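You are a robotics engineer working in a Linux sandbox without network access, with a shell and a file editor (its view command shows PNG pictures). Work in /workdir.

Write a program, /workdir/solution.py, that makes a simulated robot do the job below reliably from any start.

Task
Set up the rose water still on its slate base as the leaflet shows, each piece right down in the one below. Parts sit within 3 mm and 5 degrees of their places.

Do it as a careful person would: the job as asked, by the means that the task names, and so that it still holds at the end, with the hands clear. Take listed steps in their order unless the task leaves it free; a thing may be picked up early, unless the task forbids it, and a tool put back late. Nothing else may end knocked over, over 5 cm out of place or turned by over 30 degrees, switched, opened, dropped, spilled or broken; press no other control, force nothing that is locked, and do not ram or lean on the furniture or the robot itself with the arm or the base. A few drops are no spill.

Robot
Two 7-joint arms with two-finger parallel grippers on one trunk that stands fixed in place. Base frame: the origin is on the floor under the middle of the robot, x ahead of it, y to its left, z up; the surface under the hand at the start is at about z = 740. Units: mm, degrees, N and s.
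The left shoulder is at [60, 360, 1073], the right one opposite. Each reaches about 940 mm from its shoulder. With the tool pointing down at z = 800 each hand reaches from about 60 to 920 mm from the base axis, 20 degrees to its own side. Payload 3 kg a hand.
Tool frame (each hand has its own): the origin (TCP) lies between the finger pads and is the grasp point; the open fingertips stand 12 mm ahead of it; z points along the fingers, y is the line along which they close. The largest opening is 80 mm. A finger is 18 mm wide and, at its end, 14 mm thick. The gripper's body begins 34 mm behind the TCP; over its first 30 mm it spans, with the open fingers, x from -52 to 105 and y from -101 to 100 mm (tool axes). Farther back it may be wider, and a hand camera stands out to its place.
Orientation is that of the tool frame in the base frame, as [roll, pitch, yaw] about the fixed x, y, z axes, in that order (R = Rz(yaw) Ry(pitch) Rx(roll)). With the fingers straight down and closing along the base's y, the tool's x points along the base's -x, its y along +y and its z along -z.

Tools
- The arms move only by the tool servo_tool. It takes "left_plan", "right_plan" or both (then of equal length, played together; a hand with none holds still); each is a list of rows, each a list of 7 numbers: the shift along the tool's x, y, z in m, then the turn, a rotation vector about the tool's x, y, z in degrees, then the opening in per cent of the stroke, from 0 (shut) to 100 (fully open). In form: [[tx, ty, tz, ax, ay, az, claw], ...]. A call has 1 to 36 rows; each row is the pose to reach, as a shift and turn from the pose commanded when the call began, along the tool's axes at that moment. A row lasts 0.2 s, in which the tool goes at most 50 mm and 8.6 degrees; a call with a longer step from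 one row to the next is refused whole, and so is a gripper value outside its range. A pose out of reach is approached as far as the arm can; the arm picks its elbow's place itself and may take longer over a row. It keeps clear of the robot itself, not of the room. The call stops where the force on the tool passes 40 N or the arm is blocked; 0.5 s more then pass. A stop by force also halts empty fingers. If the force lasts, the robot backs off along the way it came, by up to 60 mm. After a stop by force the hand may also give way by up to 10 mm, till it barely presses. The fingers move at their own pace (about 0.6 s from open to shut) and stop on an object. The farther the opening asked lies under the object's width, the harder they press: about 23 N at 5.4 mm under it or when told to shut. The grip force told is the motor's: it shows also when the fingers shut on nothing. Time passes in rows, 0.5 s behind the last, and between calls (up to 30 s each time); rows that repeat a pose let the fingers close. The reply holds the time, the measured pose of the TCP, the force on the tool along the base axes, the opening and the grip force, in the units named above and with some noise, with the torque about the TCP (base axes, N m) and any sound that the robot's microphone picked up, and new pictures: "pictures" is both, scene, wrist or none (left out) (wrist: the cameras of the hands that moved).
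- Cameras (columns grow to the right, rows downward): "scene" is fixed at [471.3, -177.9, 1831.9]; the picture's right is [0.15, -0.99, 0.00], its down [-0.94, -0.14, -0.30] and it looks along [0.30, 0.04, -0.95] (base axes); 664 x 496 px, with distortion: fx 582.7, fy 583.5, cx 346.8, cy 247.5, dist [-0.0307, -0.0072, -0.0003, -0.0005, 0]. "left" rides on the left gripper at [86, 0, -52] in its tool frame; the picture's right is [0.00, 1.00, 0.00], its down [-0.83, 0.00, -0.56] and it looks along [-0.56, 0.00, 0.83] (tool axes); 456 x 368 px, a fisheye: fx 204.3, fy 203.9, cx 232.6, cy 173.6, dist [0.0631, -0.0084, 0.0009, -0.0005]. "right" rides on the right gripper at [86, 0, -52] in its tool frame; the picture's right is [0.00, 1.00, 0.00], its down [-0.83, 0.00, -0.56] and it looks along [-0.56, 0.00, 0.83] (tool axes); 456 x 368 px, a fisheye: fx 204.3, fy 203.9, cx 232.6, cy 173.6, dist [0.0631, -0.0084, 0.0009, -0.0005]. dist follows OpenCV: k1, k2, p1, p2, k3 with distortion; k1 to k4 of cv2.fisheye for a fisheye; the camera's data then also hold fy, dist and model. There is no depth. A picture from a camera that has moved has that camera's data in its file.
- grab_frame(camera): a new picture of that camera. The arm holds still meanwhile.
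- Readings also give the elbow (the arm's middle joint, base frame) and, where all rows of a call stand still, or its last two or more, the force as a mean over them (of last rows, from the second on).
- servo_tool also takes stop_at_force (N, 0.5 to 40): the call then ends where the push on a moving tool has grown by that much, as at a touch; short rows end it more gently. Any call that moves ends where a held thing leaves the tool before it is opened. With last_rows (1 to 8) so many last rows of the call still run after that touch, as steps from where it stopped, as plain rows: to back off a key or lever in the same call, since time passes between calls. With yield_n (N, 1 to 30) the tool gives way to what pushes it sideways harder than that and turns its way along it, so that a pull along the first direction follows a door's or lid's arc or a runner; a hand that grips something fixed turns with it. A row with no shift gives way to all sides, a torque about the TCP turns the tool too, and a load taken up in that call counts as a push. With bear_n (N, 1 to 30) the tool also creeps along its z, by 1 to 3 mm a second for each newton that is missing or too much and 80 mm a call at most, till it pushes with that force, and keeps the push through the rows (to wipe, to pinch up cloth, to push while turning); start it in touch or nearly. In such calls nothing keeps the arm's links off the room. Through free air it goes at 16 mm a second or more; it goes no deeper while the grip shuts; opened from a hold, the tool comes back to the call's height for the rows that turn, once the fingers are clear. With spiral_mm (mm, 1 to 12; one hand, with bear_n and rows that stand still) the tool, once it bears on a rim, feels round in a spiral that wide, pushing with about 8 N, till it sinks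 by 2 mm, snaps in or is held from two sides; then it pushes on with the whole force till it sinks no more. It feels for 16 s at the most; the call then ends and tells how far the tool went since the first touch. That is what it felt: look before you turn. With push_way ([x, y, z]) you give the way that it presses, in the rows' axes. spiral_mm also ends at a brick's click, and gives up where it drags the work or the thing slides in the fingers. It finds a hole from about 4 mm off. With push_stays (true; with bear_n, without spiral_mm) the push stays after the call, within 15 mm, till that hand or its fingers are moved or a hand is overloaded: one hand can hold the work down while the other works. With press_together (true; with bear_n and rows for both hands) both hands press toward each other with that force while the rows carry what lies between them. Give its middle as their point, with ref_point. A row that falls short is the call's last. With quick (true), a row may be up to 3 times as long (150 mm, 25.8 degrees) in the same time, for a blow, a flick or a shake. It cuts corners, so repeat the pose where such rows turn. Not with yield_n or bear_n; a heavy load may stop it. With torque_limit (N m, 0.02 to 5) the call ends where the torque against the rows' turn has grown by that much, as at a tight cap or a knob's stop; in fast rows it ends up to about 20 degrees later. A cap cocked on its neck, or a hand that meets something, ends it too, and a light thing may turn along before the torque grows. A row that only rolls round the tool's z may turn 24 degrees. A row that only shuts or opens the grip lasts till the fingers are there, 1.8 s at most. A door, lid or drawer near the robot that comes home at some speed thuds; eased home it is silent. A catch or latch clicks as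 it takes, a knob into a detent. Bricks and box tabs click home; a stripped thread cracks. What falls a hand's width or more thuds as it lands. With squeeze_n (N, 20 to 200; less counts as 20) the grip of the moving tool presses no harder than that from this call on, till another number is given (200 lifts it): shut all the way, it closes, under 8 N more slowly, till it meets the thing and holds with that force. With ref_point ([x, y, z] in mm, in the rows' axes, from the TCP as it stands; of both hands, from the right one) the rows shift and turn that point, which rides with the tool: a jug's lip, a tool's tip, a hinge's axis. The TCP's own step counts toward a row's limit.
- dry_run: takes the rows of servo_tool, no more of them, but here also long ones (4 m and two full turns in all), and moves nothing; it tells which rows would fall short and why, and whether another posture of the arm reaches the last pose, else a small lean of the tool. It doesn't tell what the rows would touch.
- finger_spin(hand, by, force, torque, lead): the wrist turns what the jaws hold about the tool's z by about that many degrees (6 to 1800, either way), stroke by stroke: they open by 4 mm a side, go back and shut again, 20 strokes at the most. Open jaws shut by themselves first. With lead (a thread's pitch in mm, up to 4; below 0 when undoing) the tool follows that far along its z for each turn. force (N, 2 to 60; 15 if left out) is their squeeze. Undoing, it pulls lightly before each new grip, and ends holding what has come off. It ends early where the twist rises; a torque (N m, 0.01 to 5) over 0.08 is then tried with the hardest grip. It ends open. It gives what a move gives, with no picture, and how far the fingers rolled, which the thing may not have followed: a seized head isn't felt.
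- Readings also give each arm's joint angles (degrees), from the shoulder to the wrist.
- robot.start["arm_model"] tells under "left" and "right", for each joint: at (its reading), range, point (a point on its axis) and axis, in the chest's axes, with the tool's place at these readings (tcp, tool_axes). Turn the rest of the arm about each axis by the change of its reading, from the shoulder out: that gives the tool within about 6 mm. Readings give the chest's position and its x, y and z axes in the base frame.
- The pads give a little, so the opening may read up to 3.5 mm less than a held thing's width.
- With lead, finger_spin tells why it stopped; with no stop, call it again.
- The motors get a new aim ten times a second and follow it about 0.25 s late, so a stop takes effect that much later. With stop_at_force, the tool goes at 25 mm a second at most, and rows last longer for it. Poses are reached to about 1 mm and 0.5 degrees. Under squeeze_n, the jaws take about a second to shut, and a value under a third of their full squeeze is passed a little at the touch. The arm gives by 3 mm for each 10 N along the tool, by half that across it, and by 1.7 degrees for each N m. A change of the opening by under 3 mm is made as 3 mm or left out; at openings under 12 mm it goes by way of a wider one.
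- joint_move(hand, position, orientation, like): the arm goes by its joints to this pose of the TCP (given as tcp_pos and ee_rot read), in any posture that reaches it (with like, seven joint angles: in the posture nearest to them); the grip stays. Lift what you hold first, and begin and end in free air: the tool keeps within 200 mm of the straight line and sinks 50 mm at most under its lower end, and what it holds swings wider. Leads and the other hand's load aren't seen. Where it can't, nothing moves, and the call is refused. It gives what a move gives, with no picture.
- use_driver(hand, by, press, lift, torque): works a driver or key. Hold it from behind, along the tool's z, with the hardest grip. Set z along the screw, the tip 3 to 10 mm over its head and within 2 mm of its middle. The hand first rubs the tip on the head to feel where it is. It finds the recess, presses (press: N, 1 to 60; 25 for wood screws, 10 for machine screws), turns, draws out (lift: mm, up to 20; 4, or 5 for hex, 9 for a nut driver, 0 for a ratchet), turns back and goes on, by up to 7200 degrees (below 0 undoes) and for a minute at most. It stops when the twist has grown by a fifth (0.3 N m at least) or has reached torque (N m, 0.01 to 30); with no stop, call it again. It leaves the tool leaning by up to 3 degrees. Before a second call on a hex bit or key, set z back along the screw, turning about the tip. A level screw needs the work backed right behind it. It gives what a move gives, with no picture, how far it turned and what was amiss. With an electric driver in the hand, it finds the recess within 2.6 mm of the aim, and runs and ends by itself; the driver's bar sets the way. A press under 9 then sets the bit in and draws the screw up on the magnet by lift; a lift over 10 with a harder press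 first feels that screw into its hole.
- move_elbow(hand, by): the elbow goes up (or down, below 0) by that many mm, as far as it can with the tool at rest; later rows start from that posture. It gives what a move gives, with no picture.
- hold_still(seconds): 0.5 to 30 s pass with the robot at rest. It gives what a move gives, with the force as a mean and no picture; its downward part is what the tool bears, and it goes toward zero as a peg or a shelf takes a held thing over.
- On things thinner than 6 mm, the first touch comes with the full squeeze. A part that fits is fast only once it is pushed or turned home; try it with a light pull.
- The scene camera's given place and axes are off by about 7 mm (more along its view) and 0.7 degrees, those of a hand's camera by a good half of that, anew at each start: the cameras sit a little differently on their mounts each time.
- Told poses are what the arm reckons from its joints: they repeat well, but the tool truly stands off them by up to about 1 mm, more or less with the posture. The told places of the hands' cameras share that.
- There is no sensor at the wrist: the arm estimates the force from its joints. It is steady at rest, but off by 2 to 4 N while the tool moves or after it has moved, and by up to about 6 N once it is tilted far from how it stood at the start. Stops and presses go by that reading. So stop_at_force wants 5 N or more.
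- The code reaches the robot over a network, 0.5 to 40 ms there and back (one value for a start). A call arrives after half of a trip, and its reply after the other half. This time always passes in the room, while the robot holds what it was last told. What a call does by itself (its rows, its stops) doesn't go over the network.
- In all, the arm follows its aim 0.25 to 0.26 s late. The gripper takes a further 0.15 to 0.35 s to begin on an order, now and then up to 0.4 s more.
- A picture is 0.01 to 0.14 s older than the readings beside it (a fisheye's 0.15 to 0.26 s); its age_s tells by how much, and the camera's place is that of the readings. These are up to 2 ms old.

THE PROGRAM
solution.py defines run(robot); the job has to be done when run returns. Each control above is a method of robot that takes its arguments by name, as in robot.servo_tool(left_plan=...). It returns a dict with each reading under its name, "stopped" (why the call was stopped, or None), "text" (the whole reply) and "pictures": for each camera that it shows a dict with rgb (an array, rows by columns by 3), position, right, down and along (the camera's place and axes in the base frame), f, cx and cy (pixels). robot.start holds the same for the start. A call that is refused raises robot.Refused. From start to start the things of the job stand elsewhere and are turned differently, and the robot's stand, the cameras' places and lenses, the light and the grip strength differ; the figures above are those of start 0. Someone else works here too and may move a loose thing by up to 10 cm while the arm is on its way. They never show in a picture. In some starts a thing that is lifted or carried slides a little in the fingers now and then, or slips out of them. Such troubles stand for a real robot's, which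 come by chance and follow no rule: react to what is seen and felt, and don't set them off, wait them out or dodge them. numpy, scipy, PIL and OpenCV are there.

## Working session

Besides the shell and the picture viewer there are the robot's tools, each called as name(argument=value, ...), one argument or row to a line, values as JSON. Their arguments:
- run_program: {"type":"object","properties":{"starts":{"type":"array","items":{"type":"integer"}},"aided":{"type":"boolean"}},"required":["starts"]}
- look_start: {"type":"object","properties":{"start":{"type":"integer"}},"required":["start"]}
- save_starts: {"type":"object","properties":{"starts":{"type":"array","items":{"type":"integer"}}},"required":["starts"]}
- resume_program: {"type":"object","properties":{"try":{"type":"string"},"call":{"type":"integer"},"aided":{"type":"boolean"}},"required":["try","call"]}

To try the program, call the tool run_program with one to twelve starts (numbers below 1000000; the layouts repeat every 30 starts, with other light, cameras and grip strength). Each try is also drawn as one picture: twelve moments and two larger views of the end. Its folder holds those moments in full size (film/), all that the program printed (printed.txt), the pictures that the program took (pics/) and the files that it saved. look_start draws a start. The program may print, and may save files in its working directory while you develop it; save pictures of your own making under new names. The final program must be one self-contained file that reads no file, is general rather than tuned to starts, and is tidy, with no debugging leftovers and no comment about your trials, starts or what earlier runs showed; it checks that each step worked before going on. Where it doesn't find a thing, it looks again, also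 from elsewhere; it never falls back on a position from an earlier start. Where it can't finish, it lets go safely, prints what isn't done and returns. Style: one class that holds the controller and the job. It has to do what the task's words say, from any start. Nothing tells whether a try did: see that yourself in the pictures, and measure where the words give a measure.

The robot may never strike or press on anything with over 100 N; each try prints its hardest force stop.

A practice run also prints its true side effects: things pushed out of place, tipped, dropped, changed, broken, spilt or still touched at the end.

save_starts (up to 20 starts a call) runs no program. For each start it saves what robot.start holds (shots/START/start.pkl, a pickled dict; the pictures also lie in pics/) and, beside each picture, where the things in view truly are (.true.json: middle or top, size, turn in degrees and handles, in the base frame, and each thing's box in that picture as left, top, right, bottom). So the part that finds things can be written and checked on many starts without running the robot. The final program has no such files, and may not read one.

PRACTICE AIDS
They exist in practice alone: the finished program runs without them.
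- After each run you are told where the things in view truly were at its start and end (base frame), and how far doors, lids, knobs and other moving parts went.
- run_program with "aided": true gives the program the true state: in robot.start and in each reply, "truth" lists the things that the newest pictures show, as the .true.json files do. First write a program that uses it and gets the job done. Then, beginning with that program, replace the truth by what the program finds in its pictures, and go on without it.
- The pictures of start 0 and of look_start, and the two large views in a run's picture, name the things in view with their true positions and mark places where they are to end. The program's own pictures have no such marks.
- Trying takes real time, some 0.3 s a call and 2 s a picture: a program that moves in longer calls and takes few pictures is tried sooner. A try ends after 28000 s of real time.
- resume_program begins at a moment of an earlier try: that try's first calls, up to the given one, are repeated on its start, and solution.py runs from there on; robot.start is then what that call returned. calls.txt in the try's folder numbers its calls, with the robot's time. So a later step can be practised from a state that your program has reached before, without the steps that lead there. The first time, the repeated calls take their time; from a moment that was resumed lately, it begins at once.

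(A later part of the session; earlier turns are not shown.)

```bash
cd /workdir; cat dev/g11.py; cat runs/031_start133/log.txt | head -90; sed -n 85,105p runs/031_start133/calls.txt | cut -c1-250
```

```text
from rep import *
def fk(m,q):
    p=np.array(m['tcp'],float); R=np.array(m['tool_axes'],float).T
    for j in range(6,-1,-1):
        S=spin(np.array(m['axis'][j])*(q[j]-m['at'][j])); c=np.array(m['point'][j]); p=c+S@(p-c); R=S@R
    return p,R
out=[]
for d in sorted(glob.glob('/workdir/runs/%s*'%sys.argv[1])):
    rec=load(d); last=rec[0]
    for n in range(1,len(rec)):
        nm,kw,r=rec[n]
        if nm=='joint_move':
            h=kw['hand']; m=rec[0]['arm_model'][h]; a,b=np.array(last[h+'_joint angles']),np.array(r[h+'_joint angles'])
            P=np.array([fk(m,a+t*(b-a))[0] for t in np.linspace(0,1,11)]); D=P-P[0]
            out.append((d[-3:],n,round(D[:,2].min(),1),round(np.linalg.norm(D[:,:2],axis=1).max(),1),round(np.abs(b-a).max()),round(r['time_s']-last['time_s'],1),r[h+'_tcp_pos'][2]))
        if nm!='grab_frame': last=r
print([o for o in out if o[0]=='120'][:3]); print(len(out)); print(sorted(out,key=lambda o:o[2])[:5]); print(sorted(out,key=lambda o:-o[3])[:5])
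 38/14   54s slate  there  d[0.0 0.2 -0.0] r[0.0 -0.0 -0.0] m0.82 n485
 38/14   54s boiler found  [653.1 490.3 740.0] m0.60 axis [-0.0 0.0 57.3]
 38/14   54s onion  found  [741.2 345.9 740.0] m0.68 axis [-0.0 -0.0 57.3]
 38/14   54s rose   found  [637.6 687.1 740.0] m0.51 axis [-0.0 -0.0 57.3]
 38/14   54s petal  found  [940.1 217.3 740.0] m0.65 axis [-0.0 0.0 57.3]
 38/14   54s pipe   found  [785.5 -135.4 752.0] m0.70 axis [0.0 -0.0 57.3]
 38/14   54s stove  found  [640.3 222.5 740.0] m0.59 axis [0.0 0.0 57.3]
 38/14   54s tea li found  [654.2 364.0 740.0] m0.77 axis [-0.0 -0.0 57.3]
 38/14   54s bottle found  [697.9 -191.2 740.0] m0.64 axis [-0.0 -0.0 57.3]
 38/14   54s glass  found  [801.0 658.7 740.0] m0.62 axis [-0.0 0.0 57.3]
 38/14   54s cooler found  [630.0 -85.1 740.0] m0.70 axis [-0.0 -0.0 57.3]
 38/14   54s !! not found: coil cooler
 59/22   86s slate  there  d[-1.3 -0.4 -0.0] r[-0.0 -0.0 -0.0] m0.79 n682
 59/22   86s boiler there  d[-0.2 0.7 -0.0] r[-0.0 -0.0 -0.0] m0.62 n468
 59/22   86s onion  there  d[-0.1 0.1 -0.0] r[-0.0 -0.0 -0.0] m0.68 n558
 59/22   86s petal  there  d[-1.0 0.2 0.0] r[-0.0 -0.0 -0.0] m0.66 n996
 59/22   86s pipe   there  d[-0.9 0.4 0.0] r[-0.0 0.0 0.5] m0.78 n588
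 59/22   86s stove  there  d[0.6 0.1 -0.0] r[0.0 -0.0 0.0] m0.67 n700
 59/22   86s tea li there  d[-0.0 0.1 0.0] r[-0.0 0.0 0.0] m0.79 n247
 59/22   86s bottle there  d[-0.2 0.6 -0.0] r[-0.0 -0.0 -0.0] m0.65 n582
 59/22   86s cooler there  d[0.6 1.5 -0.0] r[0.0 0.0 -0.3] m0.63 n362
 59/22   86s !! brass 2.99
 68/25  108s !! brass 2.00
 68/25  108s !! brass -1.04
 68/25  108s !! brass -2.71
 68/25  108s coil c close  [623.4 -4.8 766.1] m0.53 axis [3.6 57.2 1.1]
 68/25  108s coil c close  [619.7 40.2 768.5] m0.33 axis [9.1 -54.1 16.7]
 68/25  108s coil c close  [627.3 65.6 767.5] m0.35 axis [3.9 57.1 1.8]
 68/25  108s coil c fallen [623.4 -4.8 766.1] m0.53 axis [3.6 57.2 1.1]
 68/25  108s petal  plan   [940.1 217.3 740.0] left lean -42 cost 19.2 yaw -191->-173 [840.0 320.0 740.0]
 78/26  140s petal  hover  d[-0.5 -1.6 0.0] r[0.0 0.0 0.0] m0.70 n267
 80/27  146s petal  low    d[-0.2 0.1 -0.0] r[0.0 0.0 0.0] m0.60 n196
 82/28  148s petal  grip   d[-0.3 -0.4 0.0] r[0.0 -0.0 0.0] m0.52 n167 at[939.3 215.3 740.0] gap 58.4 80.0 F 31 0
 85/29  152s petal  load   d[0.1 -0.4 0.4] r[-0.0 -0.0 -0.0] m0.61 n163
 89/29  162s coil c plan   [623.4 -4.8 766.1] right lean -29 cost 22.6 yaw 81->178 [580.0 -400.0 740.0]
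101/30  187s coil c hover  d[0.1 -1.5 0.3] r[-1.5 0.1 0.7] m0.62 n251
103/31  194s coil c low    d[-2.0 -0.1 -0.2] r[0.6 -0.0 -0.5] m0.49 n179
105/32  196s coil c grip   d[0.1 0.1 -0.0] r[-0.0 -0.0 -0.0] m0.40 n148 at[623.6 -6.2 766.3] gap 73.4 53.6 F 0 30
108/33  204s coil c load   d[1.0 -0.5 -0.5] r[-0.2 -0.4 0.0] m0.54 n149
112/33  213s tea li plan   [654.2 364.0 740.0] left lean -0 cost 0.7 yaw -48->-48 
120/34  230s tea li hover  d[-0.2 -1.0 -0.0] r[0.0 -0.0 0.0] m0.73 n82
122/35  237s tea li low    d[1.4 -0.3 0.0] r[-0.0 -0.0 -0.0] m0.68 n81
124/36  238s tea li grip   d[-0.9 -0.4 0.0] r[0.0 -0.0 -0.0] m0.64 n47 at[653.1 362.6 740.0] gap 36.5 68.6 F 17 0
131/39  248s tea li load   d[0.5 -0.5 -0.5] r[-0.1 -0.1 -0.0] m0.73 n48
131/39  248s small  seat   d[-1.3 -1.6 0.0] r[-0.0 0.0 0.0] m0.87 n243
133/39  254s tea li press  d[0.6 -0.1 -0.2] r[0.1 -0.3 0.0] m0.64 n47
136/40  257s tea li placed d[0.1 0.6 0.2] r[0.0 -0.4 0.0] m0.85 n70 at[781.8 178.8 756.2]
136/40  257s stove  plan   [640.3 222.5 740.0] left lean 0 cost 0.0 yaw -60->-60 
138/41  259s stove  hover  d[-0.7 -1.3 -0.0] r[-0.0 0.0 0.0] m0.65 n234
140/42  266s stove  low    d[-0.4 1.2 -0.0] r[-0.0 -0.0 0.0] m0.59 n118
142/43  268s stove  grip   d[0.4 0.6 0.0] r[0.0 -0.0 0.0] m0.37 n83 at[639.9 221.8 740.0] gap 58.4 68.6 F 30 0
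149/46  276s stove  load   d[0.3 -0.5 -0.6] r[-0.3 -0.1 -0.0] m0.51 n86
149/46  276s small  seat   d[-0.1 0.4 -0.0] r[-0.0 -0.0 0.0] m0.76 n204
151/46  283s stove  press  d[0.1 0.0 -0.7] r[-0.3 -0.1 0.0] m0.37 n83
154/47  286s stove  placed d[0.3 1.3 -0.5] r[0.3 -0.2 0.0] m0.48 n186 at[781.9 179.8 755.5]
154/47  286s boiler plan   [653.1 490.3 740.0] left lean 0 cost 0.0 yaw -48->-48 
156/48  289s boiler hover  d[-1.0 -1.7 -0.0] r[0.0 -0.0 0.0] m0.62 n211
158/49  293s boiler low    d[0.2 0.3 -0.0] r[-0.0 -0.0 -0.0] m0.52 n211
160/50  295s boiler grip   d[0.4 -0.6 -0.0] r[-0.0 0.0 -0.0] m0.52 n167 at[652.4 488.0 740.0] gap 58.9 68.6 F 38 0
167/53  306s boiler load   d[-0.6 0.8 0.4] r[0.4 0.4 -0.0] m0.51 n166
167/53  306s stove  seat   d[-0.5 0.1 0.0] r[-0.0 -0.0 0.0] m0.51 n314
169/53  312s boiler press  d[-0.2 -0.3 0.4] r[0.1 0.1 -0.0] m0.52 n167
172/54  316s boiler placed d[-0.4 -1.2 -0.0] r[-0.5 0.3 0.0] m0.63 n211 at[780.8 177.5 793.0]
172/54  316s petal  plan   [840.0 320.0 740.0] left lean -0 cost 0.1 yaw -72->-72 
174/55  318s petal  hover  d[-0.1 1.0 -0.0] r[-0.0 -0.0 0.0] m0.65 n302
176/56  325s petal  low    d[-0.6 0.6 -0.0] r[-0.0 -0.0 0.0] m0.58 n213
178/57  326s petal  grip   d[-0.2 -0.0 0.1] r[-0.0 0.0 -0.0] m0.59 n181 at[839.7 320.9 740.1] gap 57.5 68.6 F 29 0
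185/60  336s petal  load   d[-0.0 0.1 0.5] r[-0.2 -0.1 0.0] m0.63 n177
185/60  336s boiler seat   d[0.3 0.0 -0.0] r[0.0 -0.0 0.0] m0.57 n479
187/60  343s petal  press  d[0.2 -0.4 0.6] r[-0.2 -0.1 0.0] m0.59 n181
190/61  346s petal  placed d[0.8 -1.7 -0.3] r[-1.3 -0.6 0.0] m0.69 n292 at[782.4 176.6 874.7]
190/61  346s onion  plan   [741.2 345.9 740.0] left lean -0 cost 0.0 yaw -48->-48 
192/62  349s onion  hover  d[-1.3 -1.5 -0.0] r[-0.0 -0.0 -0.0] m0.61 n161
194/63  354s onion  low    d[0.2 -0.2 -0.0] r[-0.0 -0.0 0.0] m0.64 n170
196/64  356s onion  grip   d[-0.2 -0.6 0.1] r[-0.0 -0.0 0.0] m0.49 n132 at[739.7 343.7 740.1] gap 16.6 68.6 F 28 0
203/67  367s onion  load   d[-0.2 -0.3 0.7] r[0.0 0.1 -0.0] m0.70 n131
203/67  367s petal  seat   d[-0.0 -0.5 0.0] r[-0.0 -0.0 0.0] m0.54 n634
205/67  373s onion  press  d[0.3 0.2 0.7] r[0.1 -0.0 0.0] m0.49 n132
208/68  376s onion  placed d[0.1 0.7 1.9] r[-0.8 -0.6 0.0] m0.58 n157 at[781.9 178.2 922.9]
208/68  376s bottle plan   [697.9 -191.2 740.0] right lean 18 cost 2.1 yaw 23->47 
211/69  383s bottle hover  d[-0.5 -0.2 0.0] r[-0.0 -0.0 -0.0] m0.58 n192
213/70  389s bottle low    d[-1.3 0.1 0.0] r[-0.0 -0.0 -0.0] m0.69 n164
215/71  390s bottle grip   d[-0.7 -0.6 -0.1] r[-0.0 -0.0 -0.0] m0.68 n129 at[696.7 -192.0 739.9] gap 31.6 53.0 F 0 28
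220/73  399s bottle load   d[-0.1 0.0 0.2] r[0.0 -0.0 -0.0] m0.69 n130
220/73  399s large  seat   d[-2.1 -3.1 -0.0] r[-0.0 0.0 -0.0] m0.74 n224
222/73  407s bottle press  d[0.4 0.2 -0.0] r[0.1 -0.1 0.0] m0.68 n129
225/74  410s bottle placed d[-0.1 -0.7 1.2] r[-0.3 0.2 0.0] m0.66 n201 at[783.2 55.7 757.2]
225/74  410s coil c plan   [580.0 -400.0 740.0] right lean 18 cost 1.8 yaw -0->36 
227/75  414s coil c hover  d[-1.6 0.4 -0.0] r[0.0 -0.0 0.0] m0.65 n263
229/76  419s coil c low    d[0.9 -0.4 -0.0] r[-0.0 -0.0 -0.0] m0.68 n213
85 152.3 s grab_frame
86 153.9 s servo_tool
87 158.6 s servo_tool
88 159.7 s servo_tool
89 161.6 s servo_tool
90 170.6 s servo_tool
91 172.9 s servo_tool
92 173.8 s joint_move
93 174.7 s joint_move
94 175.4 s joint_move
95 176.2 s joint_move
96 180.8 s joint_move
97 181.7 s joint_move
98 182.4 s joint_move
99 183.1 s joint_move
100 187.2 s servo_tool
101 187.2 s grab_frame
102 194.2 s servo_tool
103 194.2 s grab_frame
104 195.9 s servo_tool
105 196.0 s grab_frame
```

```bash
cd /workdir; cat src/0head.py src/1init.py src/4move.py src/9run.py
```

```text
"""Sets up the rose water still on its slate base.

Things are found by colour in several hand-camera pictures and then measured by
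fitting their outlines. Lengths are in mm, angles in degrees, in the base frame.
"""
from contextlib import contextmanager, suppress
from itertools import product
from types import SimpleNamespace as Record

import cv2
import numpy as np
from scipy import ndimage
from scipy.optimize import differential_evolution
from scipy.spatial.transform import Rotation, Slerp

TABLE, TABLE_FRONT = 740.0, 532.0
UNSEEN_RIGHT = -575.0  # The arms keep left of this y till the table's right end has been seen.
UP = np.array([0.0, 0.0, 1.0])
HANDS = {'left': 1, 'right': -1}
OTHER_HAND = {'left': 'right', 'right': 'left'}

# Shapes in their own frame, with the origin under the middle of the foot.
#   rims: visible circles (r, z); walls: outlines (r, z) that show as silhouettes;
#   solid: opaque sections (r, z); boxes: (x0, x1, y0, y1, z0, z1); tube: centre line (x, z);
#   rings: (colour, weight, r, z) and marks: (colour, weight, xs, ys, z) are colour probes.
SHAPES = {
    'tea light': dict(
        rims=[(19, 0), (19, 16)], walls=[[(19, 0), (19, 16)]],
        solid=[[(0, 0), (19, 0), (19, 16), (0, 16)]],
        rings=[('white', 1, 12, 16), ('white', -1, 30, 16)]),
    'stove sleeve': dict(
        rims=[(29, 0), (29, 45), (26, 45), (26, 0)], walls=[[(29, 0), (29, 45)]],
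        solid=[[(26, 0), (29, 0), (29, 45), (26, 45)]],
        rings=[('dark', .5, 25, 40), ('dark', .5, 25, 16), ('dark', -1, 44, 24)]),
    'boiler': dict(
        rims=[(24.6, 0), (29.5, 92), (26.3, 92), (29.5, 72)],
        walls=[[(29.5, 72), (29.5, 92)], [(24.6, 0), (24.6, 6)],
               [(33, 8), (40, 17), (44.3, 28), (45.4, 39), (44, 50), (39.4, 61), (31, 71)]],
        solid=[[(0, 0), (24.6, 0), (24.6, 6), (30, 6), (33, 8), (40, 17), (44.3, 28), (45.4, 39),
                (44, 50), (39.4, 61), (29.5, 72), (29.5, 92), (26.3, 92), (26.3, 10), (0, 10)]],
        rings=[('copper', .6, 39, 40), ('copper', .4, 25, 88), ('copper', -1, 62, 40)]),
    'petal column': dict(
        rims=[(25.5, 0), (29.5, 10), (29.5, 17.5), (29.5, 42.5), (29.5, 56), (26.3, 56), (26.3, 42.5)],
        walls=[[(25.5, 0), (25.5, 10)], [(29.5, 10), (29.5, 17.5)], [(29.5, 42.5), (29.5, 56)]],
        solid=[[(0, 0), (25.5, 0), (25.5, 10), (29.5, 10), (29.5, 17.5), (23, 17.5), (23, 36), (0, 36)],
               [(26.3, 42.5), (29.5, 42.5), (29.5, 56), (26.3, 56)]],
        rings=[('red', .6, 12, 32), ('copper', .3, 27, 48), ('copper', .3, 24, 16), ('copper', -1, 46, 32)]),
    'onion head': dict(
        rims=[(25.5, 0), (29.5, 10), (29.5, 22), (8.3, 60), (5.8, 60), (8.3, 46)],
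        walls=[[(25.5, 0), (25.5, 10)], [(29.5, 10), (29.5, 22)], [(8.3, 46), (8.3, 60)],
               [(29.3, 22), (28.2, 27), (25.2, 32), (19.4, 37.6), (13.6, 42), (8.5, 46)]],
        solid=[[(0, 0), (25.5, 0), (25.5, 10), (29.5, 10), (29.5, 22), (28.2, 27), (25.2, 32),
                (19.4, 37.6), (8.3, 46), (8.3, 60), (5.8, 60), (5.8, 46), (0, 46)]],
        rings=[('copper', .9, 22, 16), ('brass', .3, 4, 56), ('red', -.5, 12, 32), ('copper', -1, 42, 16)]),
    'bottle': dict(
        rims=[(27.2, 15), (27.2, 47.5), (13.4, 85)],
        walls=[[(27, 0), (27, 52), (24, 60), (13, 68)], [(12.3, 68), (12.3, 82)]],
        solid=[[(26, 15), (27.2, 15), (27.2, 47.5), (26, 47.5)]],
        rings=[('grey', .6, 18, 16), ('grey', .4, 20, 40), ('dark', -.5, 20, 32), ('grey', -1, 44, 24)]),
    'coil cooler': dict(
        rims=[(8.5, 0), (27, 14), (27, 22.5), (27, 84), (27, 91.4), (8.3, 105), (5.8, 105), (8.3, 91.4)],
        walls=[[(8.5, 0), (8.5, 14)], [(27, 14), (27, 22.5)], [(27, 84), (27, 91.4)],
               [(8.3, 91.4), (8.3, 105)]],
        solid=[[(0, 0), (8.5, 0), (8.5, 14), (27, 14), (27, 22.5), (0, 22.5)],
               [(0, 84), (27, 84), (27, 91.4), (8.3, 91.4), (8.3, 105), (5.8, 105), (5.8, 91.4), (0, 91.4)]],
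        rings=[('copper', .7, 20, 88), ('copper', .3, 18, 24), ('brass', .3, 4, 104), ('copper', -1, 40, 88)]),
    'pipe': dict(
        tube=[(-60.3, 54), (-60.3, 85), (-58.3, 91.6), (-53.3, 94.7), (-46.3, 94.3), (53.7, 48.3),
              (58.8, 43), (60.3, 36), (60.3, 3)],
        marks=[('copper', 1, (-50,), (0,), 95), ('copper', 1, (-25,), (0,), 84), ('copper', 1, (0,), (0,), 72),
               ('copper', 1, (25,), (0,), 61), ('copper', 1, (50,), (0,), 49), ('copper', 1, (61,), (0,), 28),
               ('copper', -2, (-40,), (-14, 14), 92), ('copper', -2, (0,), (-14, 14), 72),
               ('copper', -2, (50,), (-14, 14), 49)]),
    'pipe rest': dict(
        boxes=[(-78, 78, -25, 25, 0, 8), (-78, -44, -17, 17, 8, 75), (44, 78, -17, 17, 8, 24)]),
    'slate': dict(
        boxes=[(-124.6, 124.6, -64.6, 64.6, 2, 16)],
        marks=[('slate', 1, (-115, -95, -15, 15, 115), (-55, -40, 40, 55), 16),
               ('slate', -.5, (-110, -40, 40, 110), (-80, 80), 16), ('slate', -.5, (-140, 140), (-50, 0, 50), 16),
               ('brass', .2, (-77, -33), (0,), 20), ('brass', .2, (-55,), (-22, 22), 20),
               ('brass', .2, (35, 95), (0,), 24), ('brass', .2, (65,), (-30, 30), 24)]),
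    'small ring': dict(
        rims=[(25.2, 5), (20.2, 4.7)], solid=[[(20.2, 0), (25.2, 0), (25.2, 4.7), (20.2, 4.7)]]),
    'large ring': dict(
        rims=[(31.8, 11.8), (27.7, 11.1)], solid=[[(27.7, 0), (31.8, 0), (31.8, 11.1), (27.7, 11.1)]]),
    'cooler block': dict(
        boxes=[(-37.5, 37.5, -37.5, 37.5, 0, 26)], rims=[(10, 26)],
        rings=[('shade', 1, 4, 24), ('shade', -1, 20, 24), ('grey', -1, 20, 24), ('copper', -1, 20, 24)]),
    'leaflet': dict(
        sheet=(420, 135, 265),
        marks=[('white', 1, range(-200, 201, 50), (4,), 8), ('white', .5, (-200, 200), (24,), 48),
               ('white', -1, range(-200, 201, 50), (-14,), 0), ('white', -.5, (-226, 226), (12,), 24)]),
    'glass dome': dict(
        walls=[[(48, 0), (48, 105), (42, 128), (26, 143), (10, 148), (10, 165)]], rims=[(48, 0)],
        rings=[('brass', 1, 4, 160), ('brass', -1, 24, 160)]),
    'rose': dict(
        walls=[[(42, 0), (42, 30), (25, 32), (25, 92)]],
        rings=[('red', 1, 8, 72), ('red', -1, 36, 72), ('copper', -1, 36, 48)]),
}
TUBE_RADIUS = 3.8
PIPE_IN_REST, COOLER_IN_BLOCK = 12.0, 10.0

# The leaflet's order. For each part: the piece that it goes into, the height of its foot over that
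# piece's foot, and how deep it goes in.
PARTS = {name: Record(seat=seat, rise=rise, depth=depth) for name, seat, rise, depth in [
    ('tea light', 'small ring', 0, 5), ('stove sleeve', 'small ring', 0, 5), ('boiler', 'stove sleeve', 37, 8),
    ('petal column', 'boiler', 82, 10), ('onion head', 'petal column', 46, 10), ('bottle', 'large ring', 0, 12),
    ('coil cooler', 'bottle', 68.7, 14), ('pipe', 'coil cooler', 91.5, 13.5)]}
STACKS = (tuple(PARTS)[:5], tuple(PARTS)[5:])

# Heights and widths at which a thing is gripped, the surest first; further ones for a thing that has fallen or is
# hemmed in; the hardest squeeze for it in N.
GRIPS = {name: Record(usual=usual, further=further, squeeze=squeeze) for name, usual, further, squeeze in [
    ('tea light', [(18.5, 38)], [(8, 38)], 20),
    ('stove sleeve', [(23, 58), (32, 58)], [(42, 58), (13, 58)], 30),
    ('boiler', [(85.5, 59)], [(91, 59)], 35),
    ('petal column', [(33, 59), (50, 59)], [(16, 59)], 30),
    ('onion head', [(59, 17)], [(17, 59)], 30),
    ('bottle', [(54, 54)], [(34, 54), (78, 26)], 30),
    ('coil cooler', [(75, 54), (87, 54)], [(52, 54), (102, 17), (22, 54)], 30),
    ('pipe', [], [], 45),
    ('large ring', [(14.5, 63)], [], 45)]}
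# For each part: the tilt from which it settles upright when let go, those in which it lies on the table, and those
# in which it may come to rest against other things.
TILTS = {name: Record(settling=settling, lying=lying, resting=lying + propped) for name, settling, lying, propped in [
    ('tea light', 35, (90,), (15,)),
    ('stove sleeve', 26, (90,), (15,)),
    ('boiler', 10, (105,), (20, 35, 50, 65, 80, 92)),
    ('petal column', 20, (90,), (15, 75, 105)),
    ('onion head', 37, (122,), (15, 68, 90, 108)),
    ('bottle', 14, (90,), (15, 75, 105)),
    ('coil cooler', 0, (90,), (37, 75, 105)),
    ('pipe', 0, (90, -90), ())]}
RINGS = {'small ring': (-55.3, 0, 16), 'large ring': (65.2, 0, 16)}

# Places on the pipe for the fingers, each with the way that the tube runs there.
PIPE_SLOPE, LONG_LEG, SHORT_LEG = (np.array(place) for place in [
    [(-2, 0, 69), (.908, 0, -.418)], [(60.3, 0, 20), (0, 0, -1)], [(-60.3, 0, 68), (0, 0, -1)]])
HANDOVER = np.array([620.0, 0.0, 1030.0])

FINGER_PLAY, EMPTY_HEIGHT, CARRY_CLEARANCE = 14.0, 130.0, 22.0
RELAY_COST = 4.0
MOST_ATTEMPTS, MOST_FRUITLESS = 20, 7
USUAL_LEAN, STEEPEST, MOST_SIDEWAYS, MOST_ROLL = 45.0, 63.0, 44.0, 21.0
SURVEY = [(640, 380), (770, 320), (750, 70), (640, 150)]
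PARK = {'left': (430, 510, 1090), 'right': (450, -370, 1090)}
FAINT_MATCH, GOOD_MATCH, SURE_MATCH = .25, .38, .47
FINDING_ORDER = ('boiler', 'coil cooler', 'onion head', 'rose', 'petal column', 'pipe', 'stove sleeve', 'tea light',
                 'bottle', 'glass dome', 'cooler block')
ORNAMENTS = {'rose', 'glass dome'}

# Offsets along and across the camera's view at which a part that does not go in is tried.
NUDGES = [(0, 0), (0, 0), (-1.4, 0), (1.4, 0), (0, 1.2), (0, -1.2), (-2.8, 0), (2.8, 0),
          (-1.8, 1.6), (-1.8, -1.6), (1.8, 1.6), (1.8, -1.6)]

# The hand behind the fingers, as boxes in the tool frame.
HAND_BOXES = [(-22, 22, -102, 102, -55, -34), (-32, 32, -102, 102, -105, -55), (-53, -30, -17, 17, -80, -34),
              (72, 106, -15, 15, -78, -40), (30, 72, -6, 6, -90, -56), (-46, 46, -88, 46, -150, -100),
              (-45, 45, -45, 45, -250, -150)]
UPPER_ARM, FOREARM, WRIST_OFFSET, HAND_LENGTH = 326.6, 392.8, 88.0, 207.0

# Grid of the obstacles' height map: first cell, spacing, cells along x and y.
MAP_ORIGIN, MAP_STEP, MAP_SIZE = np.array([450.0, -850.0]), 2.0, (380, 850)

# Grid of the colour search: first cell, spacing, cells along x and y.
GRID_ORIGIN, GRID_STEP, GRID_SIZE = np.array([500.0, -680.0]), 4.0, (160, 350)

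# Standard deviations of a fit: shifts along, then turns about the three axes.
STANDING = (20, 20, 0, 0, 0, 0)
TURNED = (20, 20, 0, 0, 0, 10)
FIXED = (0, 0, 0, 0, 0, 0)
LOOSE = (20, 20, 10, 5, 5, 2)
LYING = (20, 20, 2, 3, 3, 10)
MOUNT = (5, 5, 5, .5, .5, .5)
MOUNT_PLACE = (3, 3, 3, 0, 0, 0)
MOUNT_SIDE = (3, 0, 0, 0, 0, 0)
GRIPPED = (.2, .5, .2, .3, .1, .5)
IN_HAND = (2, .5, 3, .5, 1.5, .5)


def turn(axis, angle):
    return Rotation.from_euler(axis, angle, degrees=True).as_matrix()


def spin(vector):
    return Rotation.from_rotvec(vector, degrees=True).as_matrix()


def tool_axes(yaw, lean=0.0):
    """Fingers down and leaning toward the yaw; the camera is on the side away from it."""
    return turn('z', yaw) @ turn('y', -lean) @ np.diag([-1.0, 1.0, -1.0])


def angle_between(a, b):
    return np.degrees(Rotation.from_matrix(a.T @ b).magnitude())


def unit(v):
    return v / (np.linalg.norm(v, axis=-1, keepdims=True) + 1e-9)


def ramp(x, low, high):
    return np.clip((x - low) / (high - low), 0, 1)


def circle(r, z, count):
    a = np.linspace(0, 2 * np.pi, count, endpoint=False)
    return np.c_[r * np.cos(a), r * np.sin(a), np.full(count, z)]


def along(line, step):
    """Evenly spread points and their directions on a polyline."""
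    points, ways = [], []
    for a, b in zip(np.array(line[:-1], float), np.array(line[1:], float)):
        count = max(1, int(round(np.linalg.norm(b - a) / step)))
        points.append(a + (b - a) * ((np.arange(count) + .5) / count)[:, None])
        ways.append(np.tile(unit(b - a), (count, 1)))
    return np.vstack(points), np.vstack(ways)


def box_skin(box, step):
    axes = [np.linspace(a, b, int(np.ceil((b - a) / step)) + 1) for a, b in zip(box[::2], box[1::2])]
    points = np.stack(np.meshgrid(*axes), -1).reshape(-1, 3)
    return points[(np.isclose(points, box[::2]) | np.isclose(points, box[1::2])).any(1)]


def seats_of(name):
    return ('onion head', 'coil cooler') if name == 'pipe' else (PARTS[name].seat,)


def least_match(name):
    """The share of a part's edges that must show; those of the black sleeve are faint on the slate."""
    return {'stove sleeve': FAINT_MATCH, 'pipe': SURE_MATCH}.get(name, GOOD_MATCH)


def tilt_of(R):
    """The angle between a frame's z and the vertical."""
    return np.degrees(np.arccos(np.clip(R[..., 2, 2], -1, 1)))


def bearing(way):
    return np.degrees(np.arctan2(way[..., 1], way[..., 0]))


def is_upright(thing):
    return thing.shape.round and tilt_of(thing.R) < 1


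def has_fallen(thing):
    return tilt_of(thing.R) > 20


def carried(tool, before, after):
    """The tool pose that stands to a thing after a move as the given one did before it."""
    swing = after.R @ before.R.T
    return after.p + swing @ (tool[0] - before.p), swing @ tool[1]


def backed_off(tool):
    """The tool pose from which the open fingers slide down round a thing, along their pads."""
    p, R = tool
    return p + 25 * unit(UP - R[2, 1] * R[:, 1]), R


def cheapest(plans):
    return min(filter(None, plans), key=lambda plan: plan.cost, default=None)


def sample(image, uv, mode=cv2.INTER_LINEAR):
    uv = np.ascontiguousarray(uv, np.float32)
    return cv2.remap(image, uv, None, mode, borderMode=cv2.BORDER_REPLICATE)


class Setback(Exception):
    """A step did not go as planned; the table has to be looked at again."""


class Moved(Setback):
    """A thing has left its place or the fingers."""


class StillBuilder:
    """Finds the parts, plans each transfer for either hand, carries it out and checks it."""

    def __init__(self, robot):
        self.robot, self.reading = robot, robot.start
        self.shapes = {name: self.build_shape(**spec) for name, spec in SHAPES.items()}
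        self.part_grasps = {name: self.pipe_grasps() if name == 'pipe' else self.round_grasps(name) for name in GRIPS}
        self.hand_skin = np.vstack([box_skin(box, 11 if box[5] > -60 else 18) for box in HAND_BOXES])
        self.ball_skin = np.vstack([circle(58 * np.sin(a), -58 * np.cos(a), int(20 * np.sin(a)) + 1)
                                    for a in np.linspace(0, np.pi / 2, 6)])
        chest = np.array(self.reading['chest position'])
        self.shoulder = {hand: chest + self.reading['arm_model'][hand]['point'][0] for hand in HANDS}
        self.mount = {hand: np.zeros(6) for hand in HANDS}
        self.opening = {hand: 80.0 for hand in HANDS}
        self.table_end = UNSEEN_RIGHT
        self.calibrated = self.slate_shifted = False
        self.things, self.seated, self.pressed_home, self.misses = {}, set(), [], []
        self.held = self.origin = None
        self.last_places, self.failed_holds = {}, {hand: [] for hand in HANDS}

    # ---------------------------------------------------------------- moving

    def pose(self, hand):
        return np.array(self.reading[hand + '_tcp_pos'], float), turn('xyz', self.reading[hand + '_ee_rot'])

    def gap(self, hand):
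        return self.reading[hand + '_finger_gap']

    def scenery(self):
        return [t for t in self.things.values() if not (self.held and t is self.held.part)]

    def phantoms(self):
        """Parts that went astray at their seats, and so may still be there, as they would stand in them."""
        places = {name: self.seat_pose(name, self.built_up_to(name, self.things)) for name in self.last_places}
        return {name: place for name, place in places.items()
                if np.linalg.norm((place.p - self.last_places[name])[:2]) < 60}

    def hold(self, hand, part):
        """Ties the part to the tool as both stand now."""
        p, R = self.pose(hand)
        self.held = Record(hand=hand, part=part, p=(part.p - p) @ R, R=R.T @ part.R, gap=self.gap(hand))

    def servo(self, hand, poses, **options):
        """Plays one row for each pose. Returns whether they all ran."""
        while poses:
            p0, R0 = self.pose(hand)
            turns = [Rotation.from_matrix(R0.T @ R).as_rotvec(degrees=True) for _, R in poses[:35]]
            count = next((k for k, t in enumerate(turns) if np.linalg.norm(t) > 150), len(turns))
            rows = [[*map(float, (p - p0) @ R0 / 1000), *map(float, t), self.opening[hand] / .8]
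                    for (p, _), t in zip(poses[:count], turns)]
            self.reading = self.robot.servo_tool(**{hand + '_plan': rows + rows[-1:]}, **options)
            stopped, held, poses = self.reading['stopped'], self.held, poses[count:]
            if held and held.hand == hand:
                p, R = self.pose(hand)
                held.part.p, held.part.R = p + R @ held.p, R @ held.R
                if 'left the tool' in str(stopped) or self.gap(hand) < held.gap - max(4, .3 * held.gap):
                    self.held, self.last_places[held.part.name] = None, self.centre(held.part)
                    raise Moved(f'the {held.part.name} slipped out of the fingers')
            if stopped:
                return False
        return True

    @staticmethod
    def spaced(poses, step):
        """Rows along the poses, at most a step apart."""
        p, R = (np.array(v) for v in zip(*poses))
        turns = Rotation.from_matrix(R)
        effort = np.maximum(np.linalg.norm(np.diff(p, axis=0), axis=1) / step,
                            np.degrees((turns[:-1].inv() * turns[1:]).magnitude()) / min(7, step / 2))
        marks = np.r_[0, np.cumsum(effort + 1e-6)]
        stops = np.linspace(0, marks[-1], int(marks[-1]) + 2)[1:]
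        return list(zip(np.c_[tuple(np.interp(stops, marks, axis) for axis in p.T)],
                        Slerp(marks, turns)(stops).as_matrix()))

    def shift(self, hand, by, step, **options):
        """Moves the tool in a straight line without turning it. Returns whether it got there."""
        p, R = self.pose(hand)
        return self.servo(hand, self.spaced([(p, R), (p + by, R)], step), **options)

    def travel(self, hand, goal, via=None):
        """Goes to the goal, or to the lowest clear place above it. Returns False if there is no way."""
        start, carrying = self.pose(hand), self.held and self.held.hand == hand
        load = self.load_points(self.held.part, start) if carrying else None
        gap = self.gap(hand) if carrying else max(self.gap(hand), self.opening[hand])
        heights = self.headroom(self.scenery() + list(self.phantoms().values()))
        poses = self.route(hand, start, goal, heights, gap, load, via)
        if poses is None:
            return False
        step = 20 if carrying else 40
        rows = self.spaced([start, poses[0]], step)
        rows = rows + rows[-1:] if poses[0][0][2] > start[0][2] + 2 else []
        rows += self.spaced(poses if rows else [start] + poses[1:], step)
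        count = 15 if not carrying and abs(self.reading[hand + '_joint angles'][2]) > 25 else len(rows)
        for first in range(0, len(rows), count):
            clear = self.servo(hand, rows[first:first + count])
            arrived = np.linalg.norm(self.pose(hand)[0] - rows[:first + count][-1][0]) < 6
            if not carrying and (arrived if clear else 'blocked' in self.reading['stopped']):
                self.straighten(hand)
            if not clear:
                raise Setback(f'the {hand} arm met something on its way')
        return arrived

    def straighten(self, hand):
        """Brings the elbow back over the arm's line where it has wandered, in steps so that the tool hardly dips."""
        joints, angles, (p, R) = self.reading[hand + '_joint angles'], self.reading[hand + '_ee_rot'], self.pose(hand)
        if abs(joints[2]) > 15 + self.posture(hand, p, R).sideways:
            way = p - HAND_LENGTH * R[:, 2] - self.shoulder[hand]
            straight = [bearing(way), joints[1], 0, joints[3], 0, *joints[5:]]
            try:
                for like in np.linspace(joints, straight, int(abs(joints[2]) / 17) + 2)[1:].tolist():
                    self.reading = self.robot.joint_move(hand=hand, position=p.tolist(), orientation=angles, like=like)
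            except self.robot.Refused:
                self.reading = self.robot.move_elbow(hand=hand, by=60)

    def go(self, hand, goal, via=None):
        if not self.travel(hand, goal, via):
            raise Setback(f'the {hand} hand found no way')

    def set_jaws(self, hand, opening, **options):
        self.opening[hand] = min(opening, 80.0)
        self.servo(hand, [self.pose(hand)], **options)

    def facing(self, hand, p, yaw=0.0):
        """An upright tool pose at p, with the yaw counted from the arm's direction."""
        way = np.array(p) - self.shoulder[hand]
        return np.array(p, float), tool_axes(bearing(way) + yaw)

    def park(self, hand):
        goal = self.facing(hand, PARK[hand])
        p, R = self.pose(hand)
        if np.linalg.norm(p - goal[0]) > 10 and not self.travel(hand, goal):
            p, R = self.pose(hand)
            top = p + UP * max(0, 1050 - p[2]) + (self.shoulder[hand] - p) * (.1, .1, 0)
            upright = tool_axes(self.posture(hand, p, R).yaw)
            self.servo(hand, self.spaced([(p, R), (top, R), (top, upright)], 10), stop_at_force=15)
            self.go(hand, goal)

    def use(self, hand):
        """Clears the other arm out of the way."""
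        self.park(OTHER_HAND[hand])

    def look(self, hand):
        picture = self.robot.grab_frame(camera=hand)['pictures'][hand]
        return self.make_view(hand, picture, self.pose(hand), self.gap(hand))



def run(robot):
    StillBuilder(robot).run()
```

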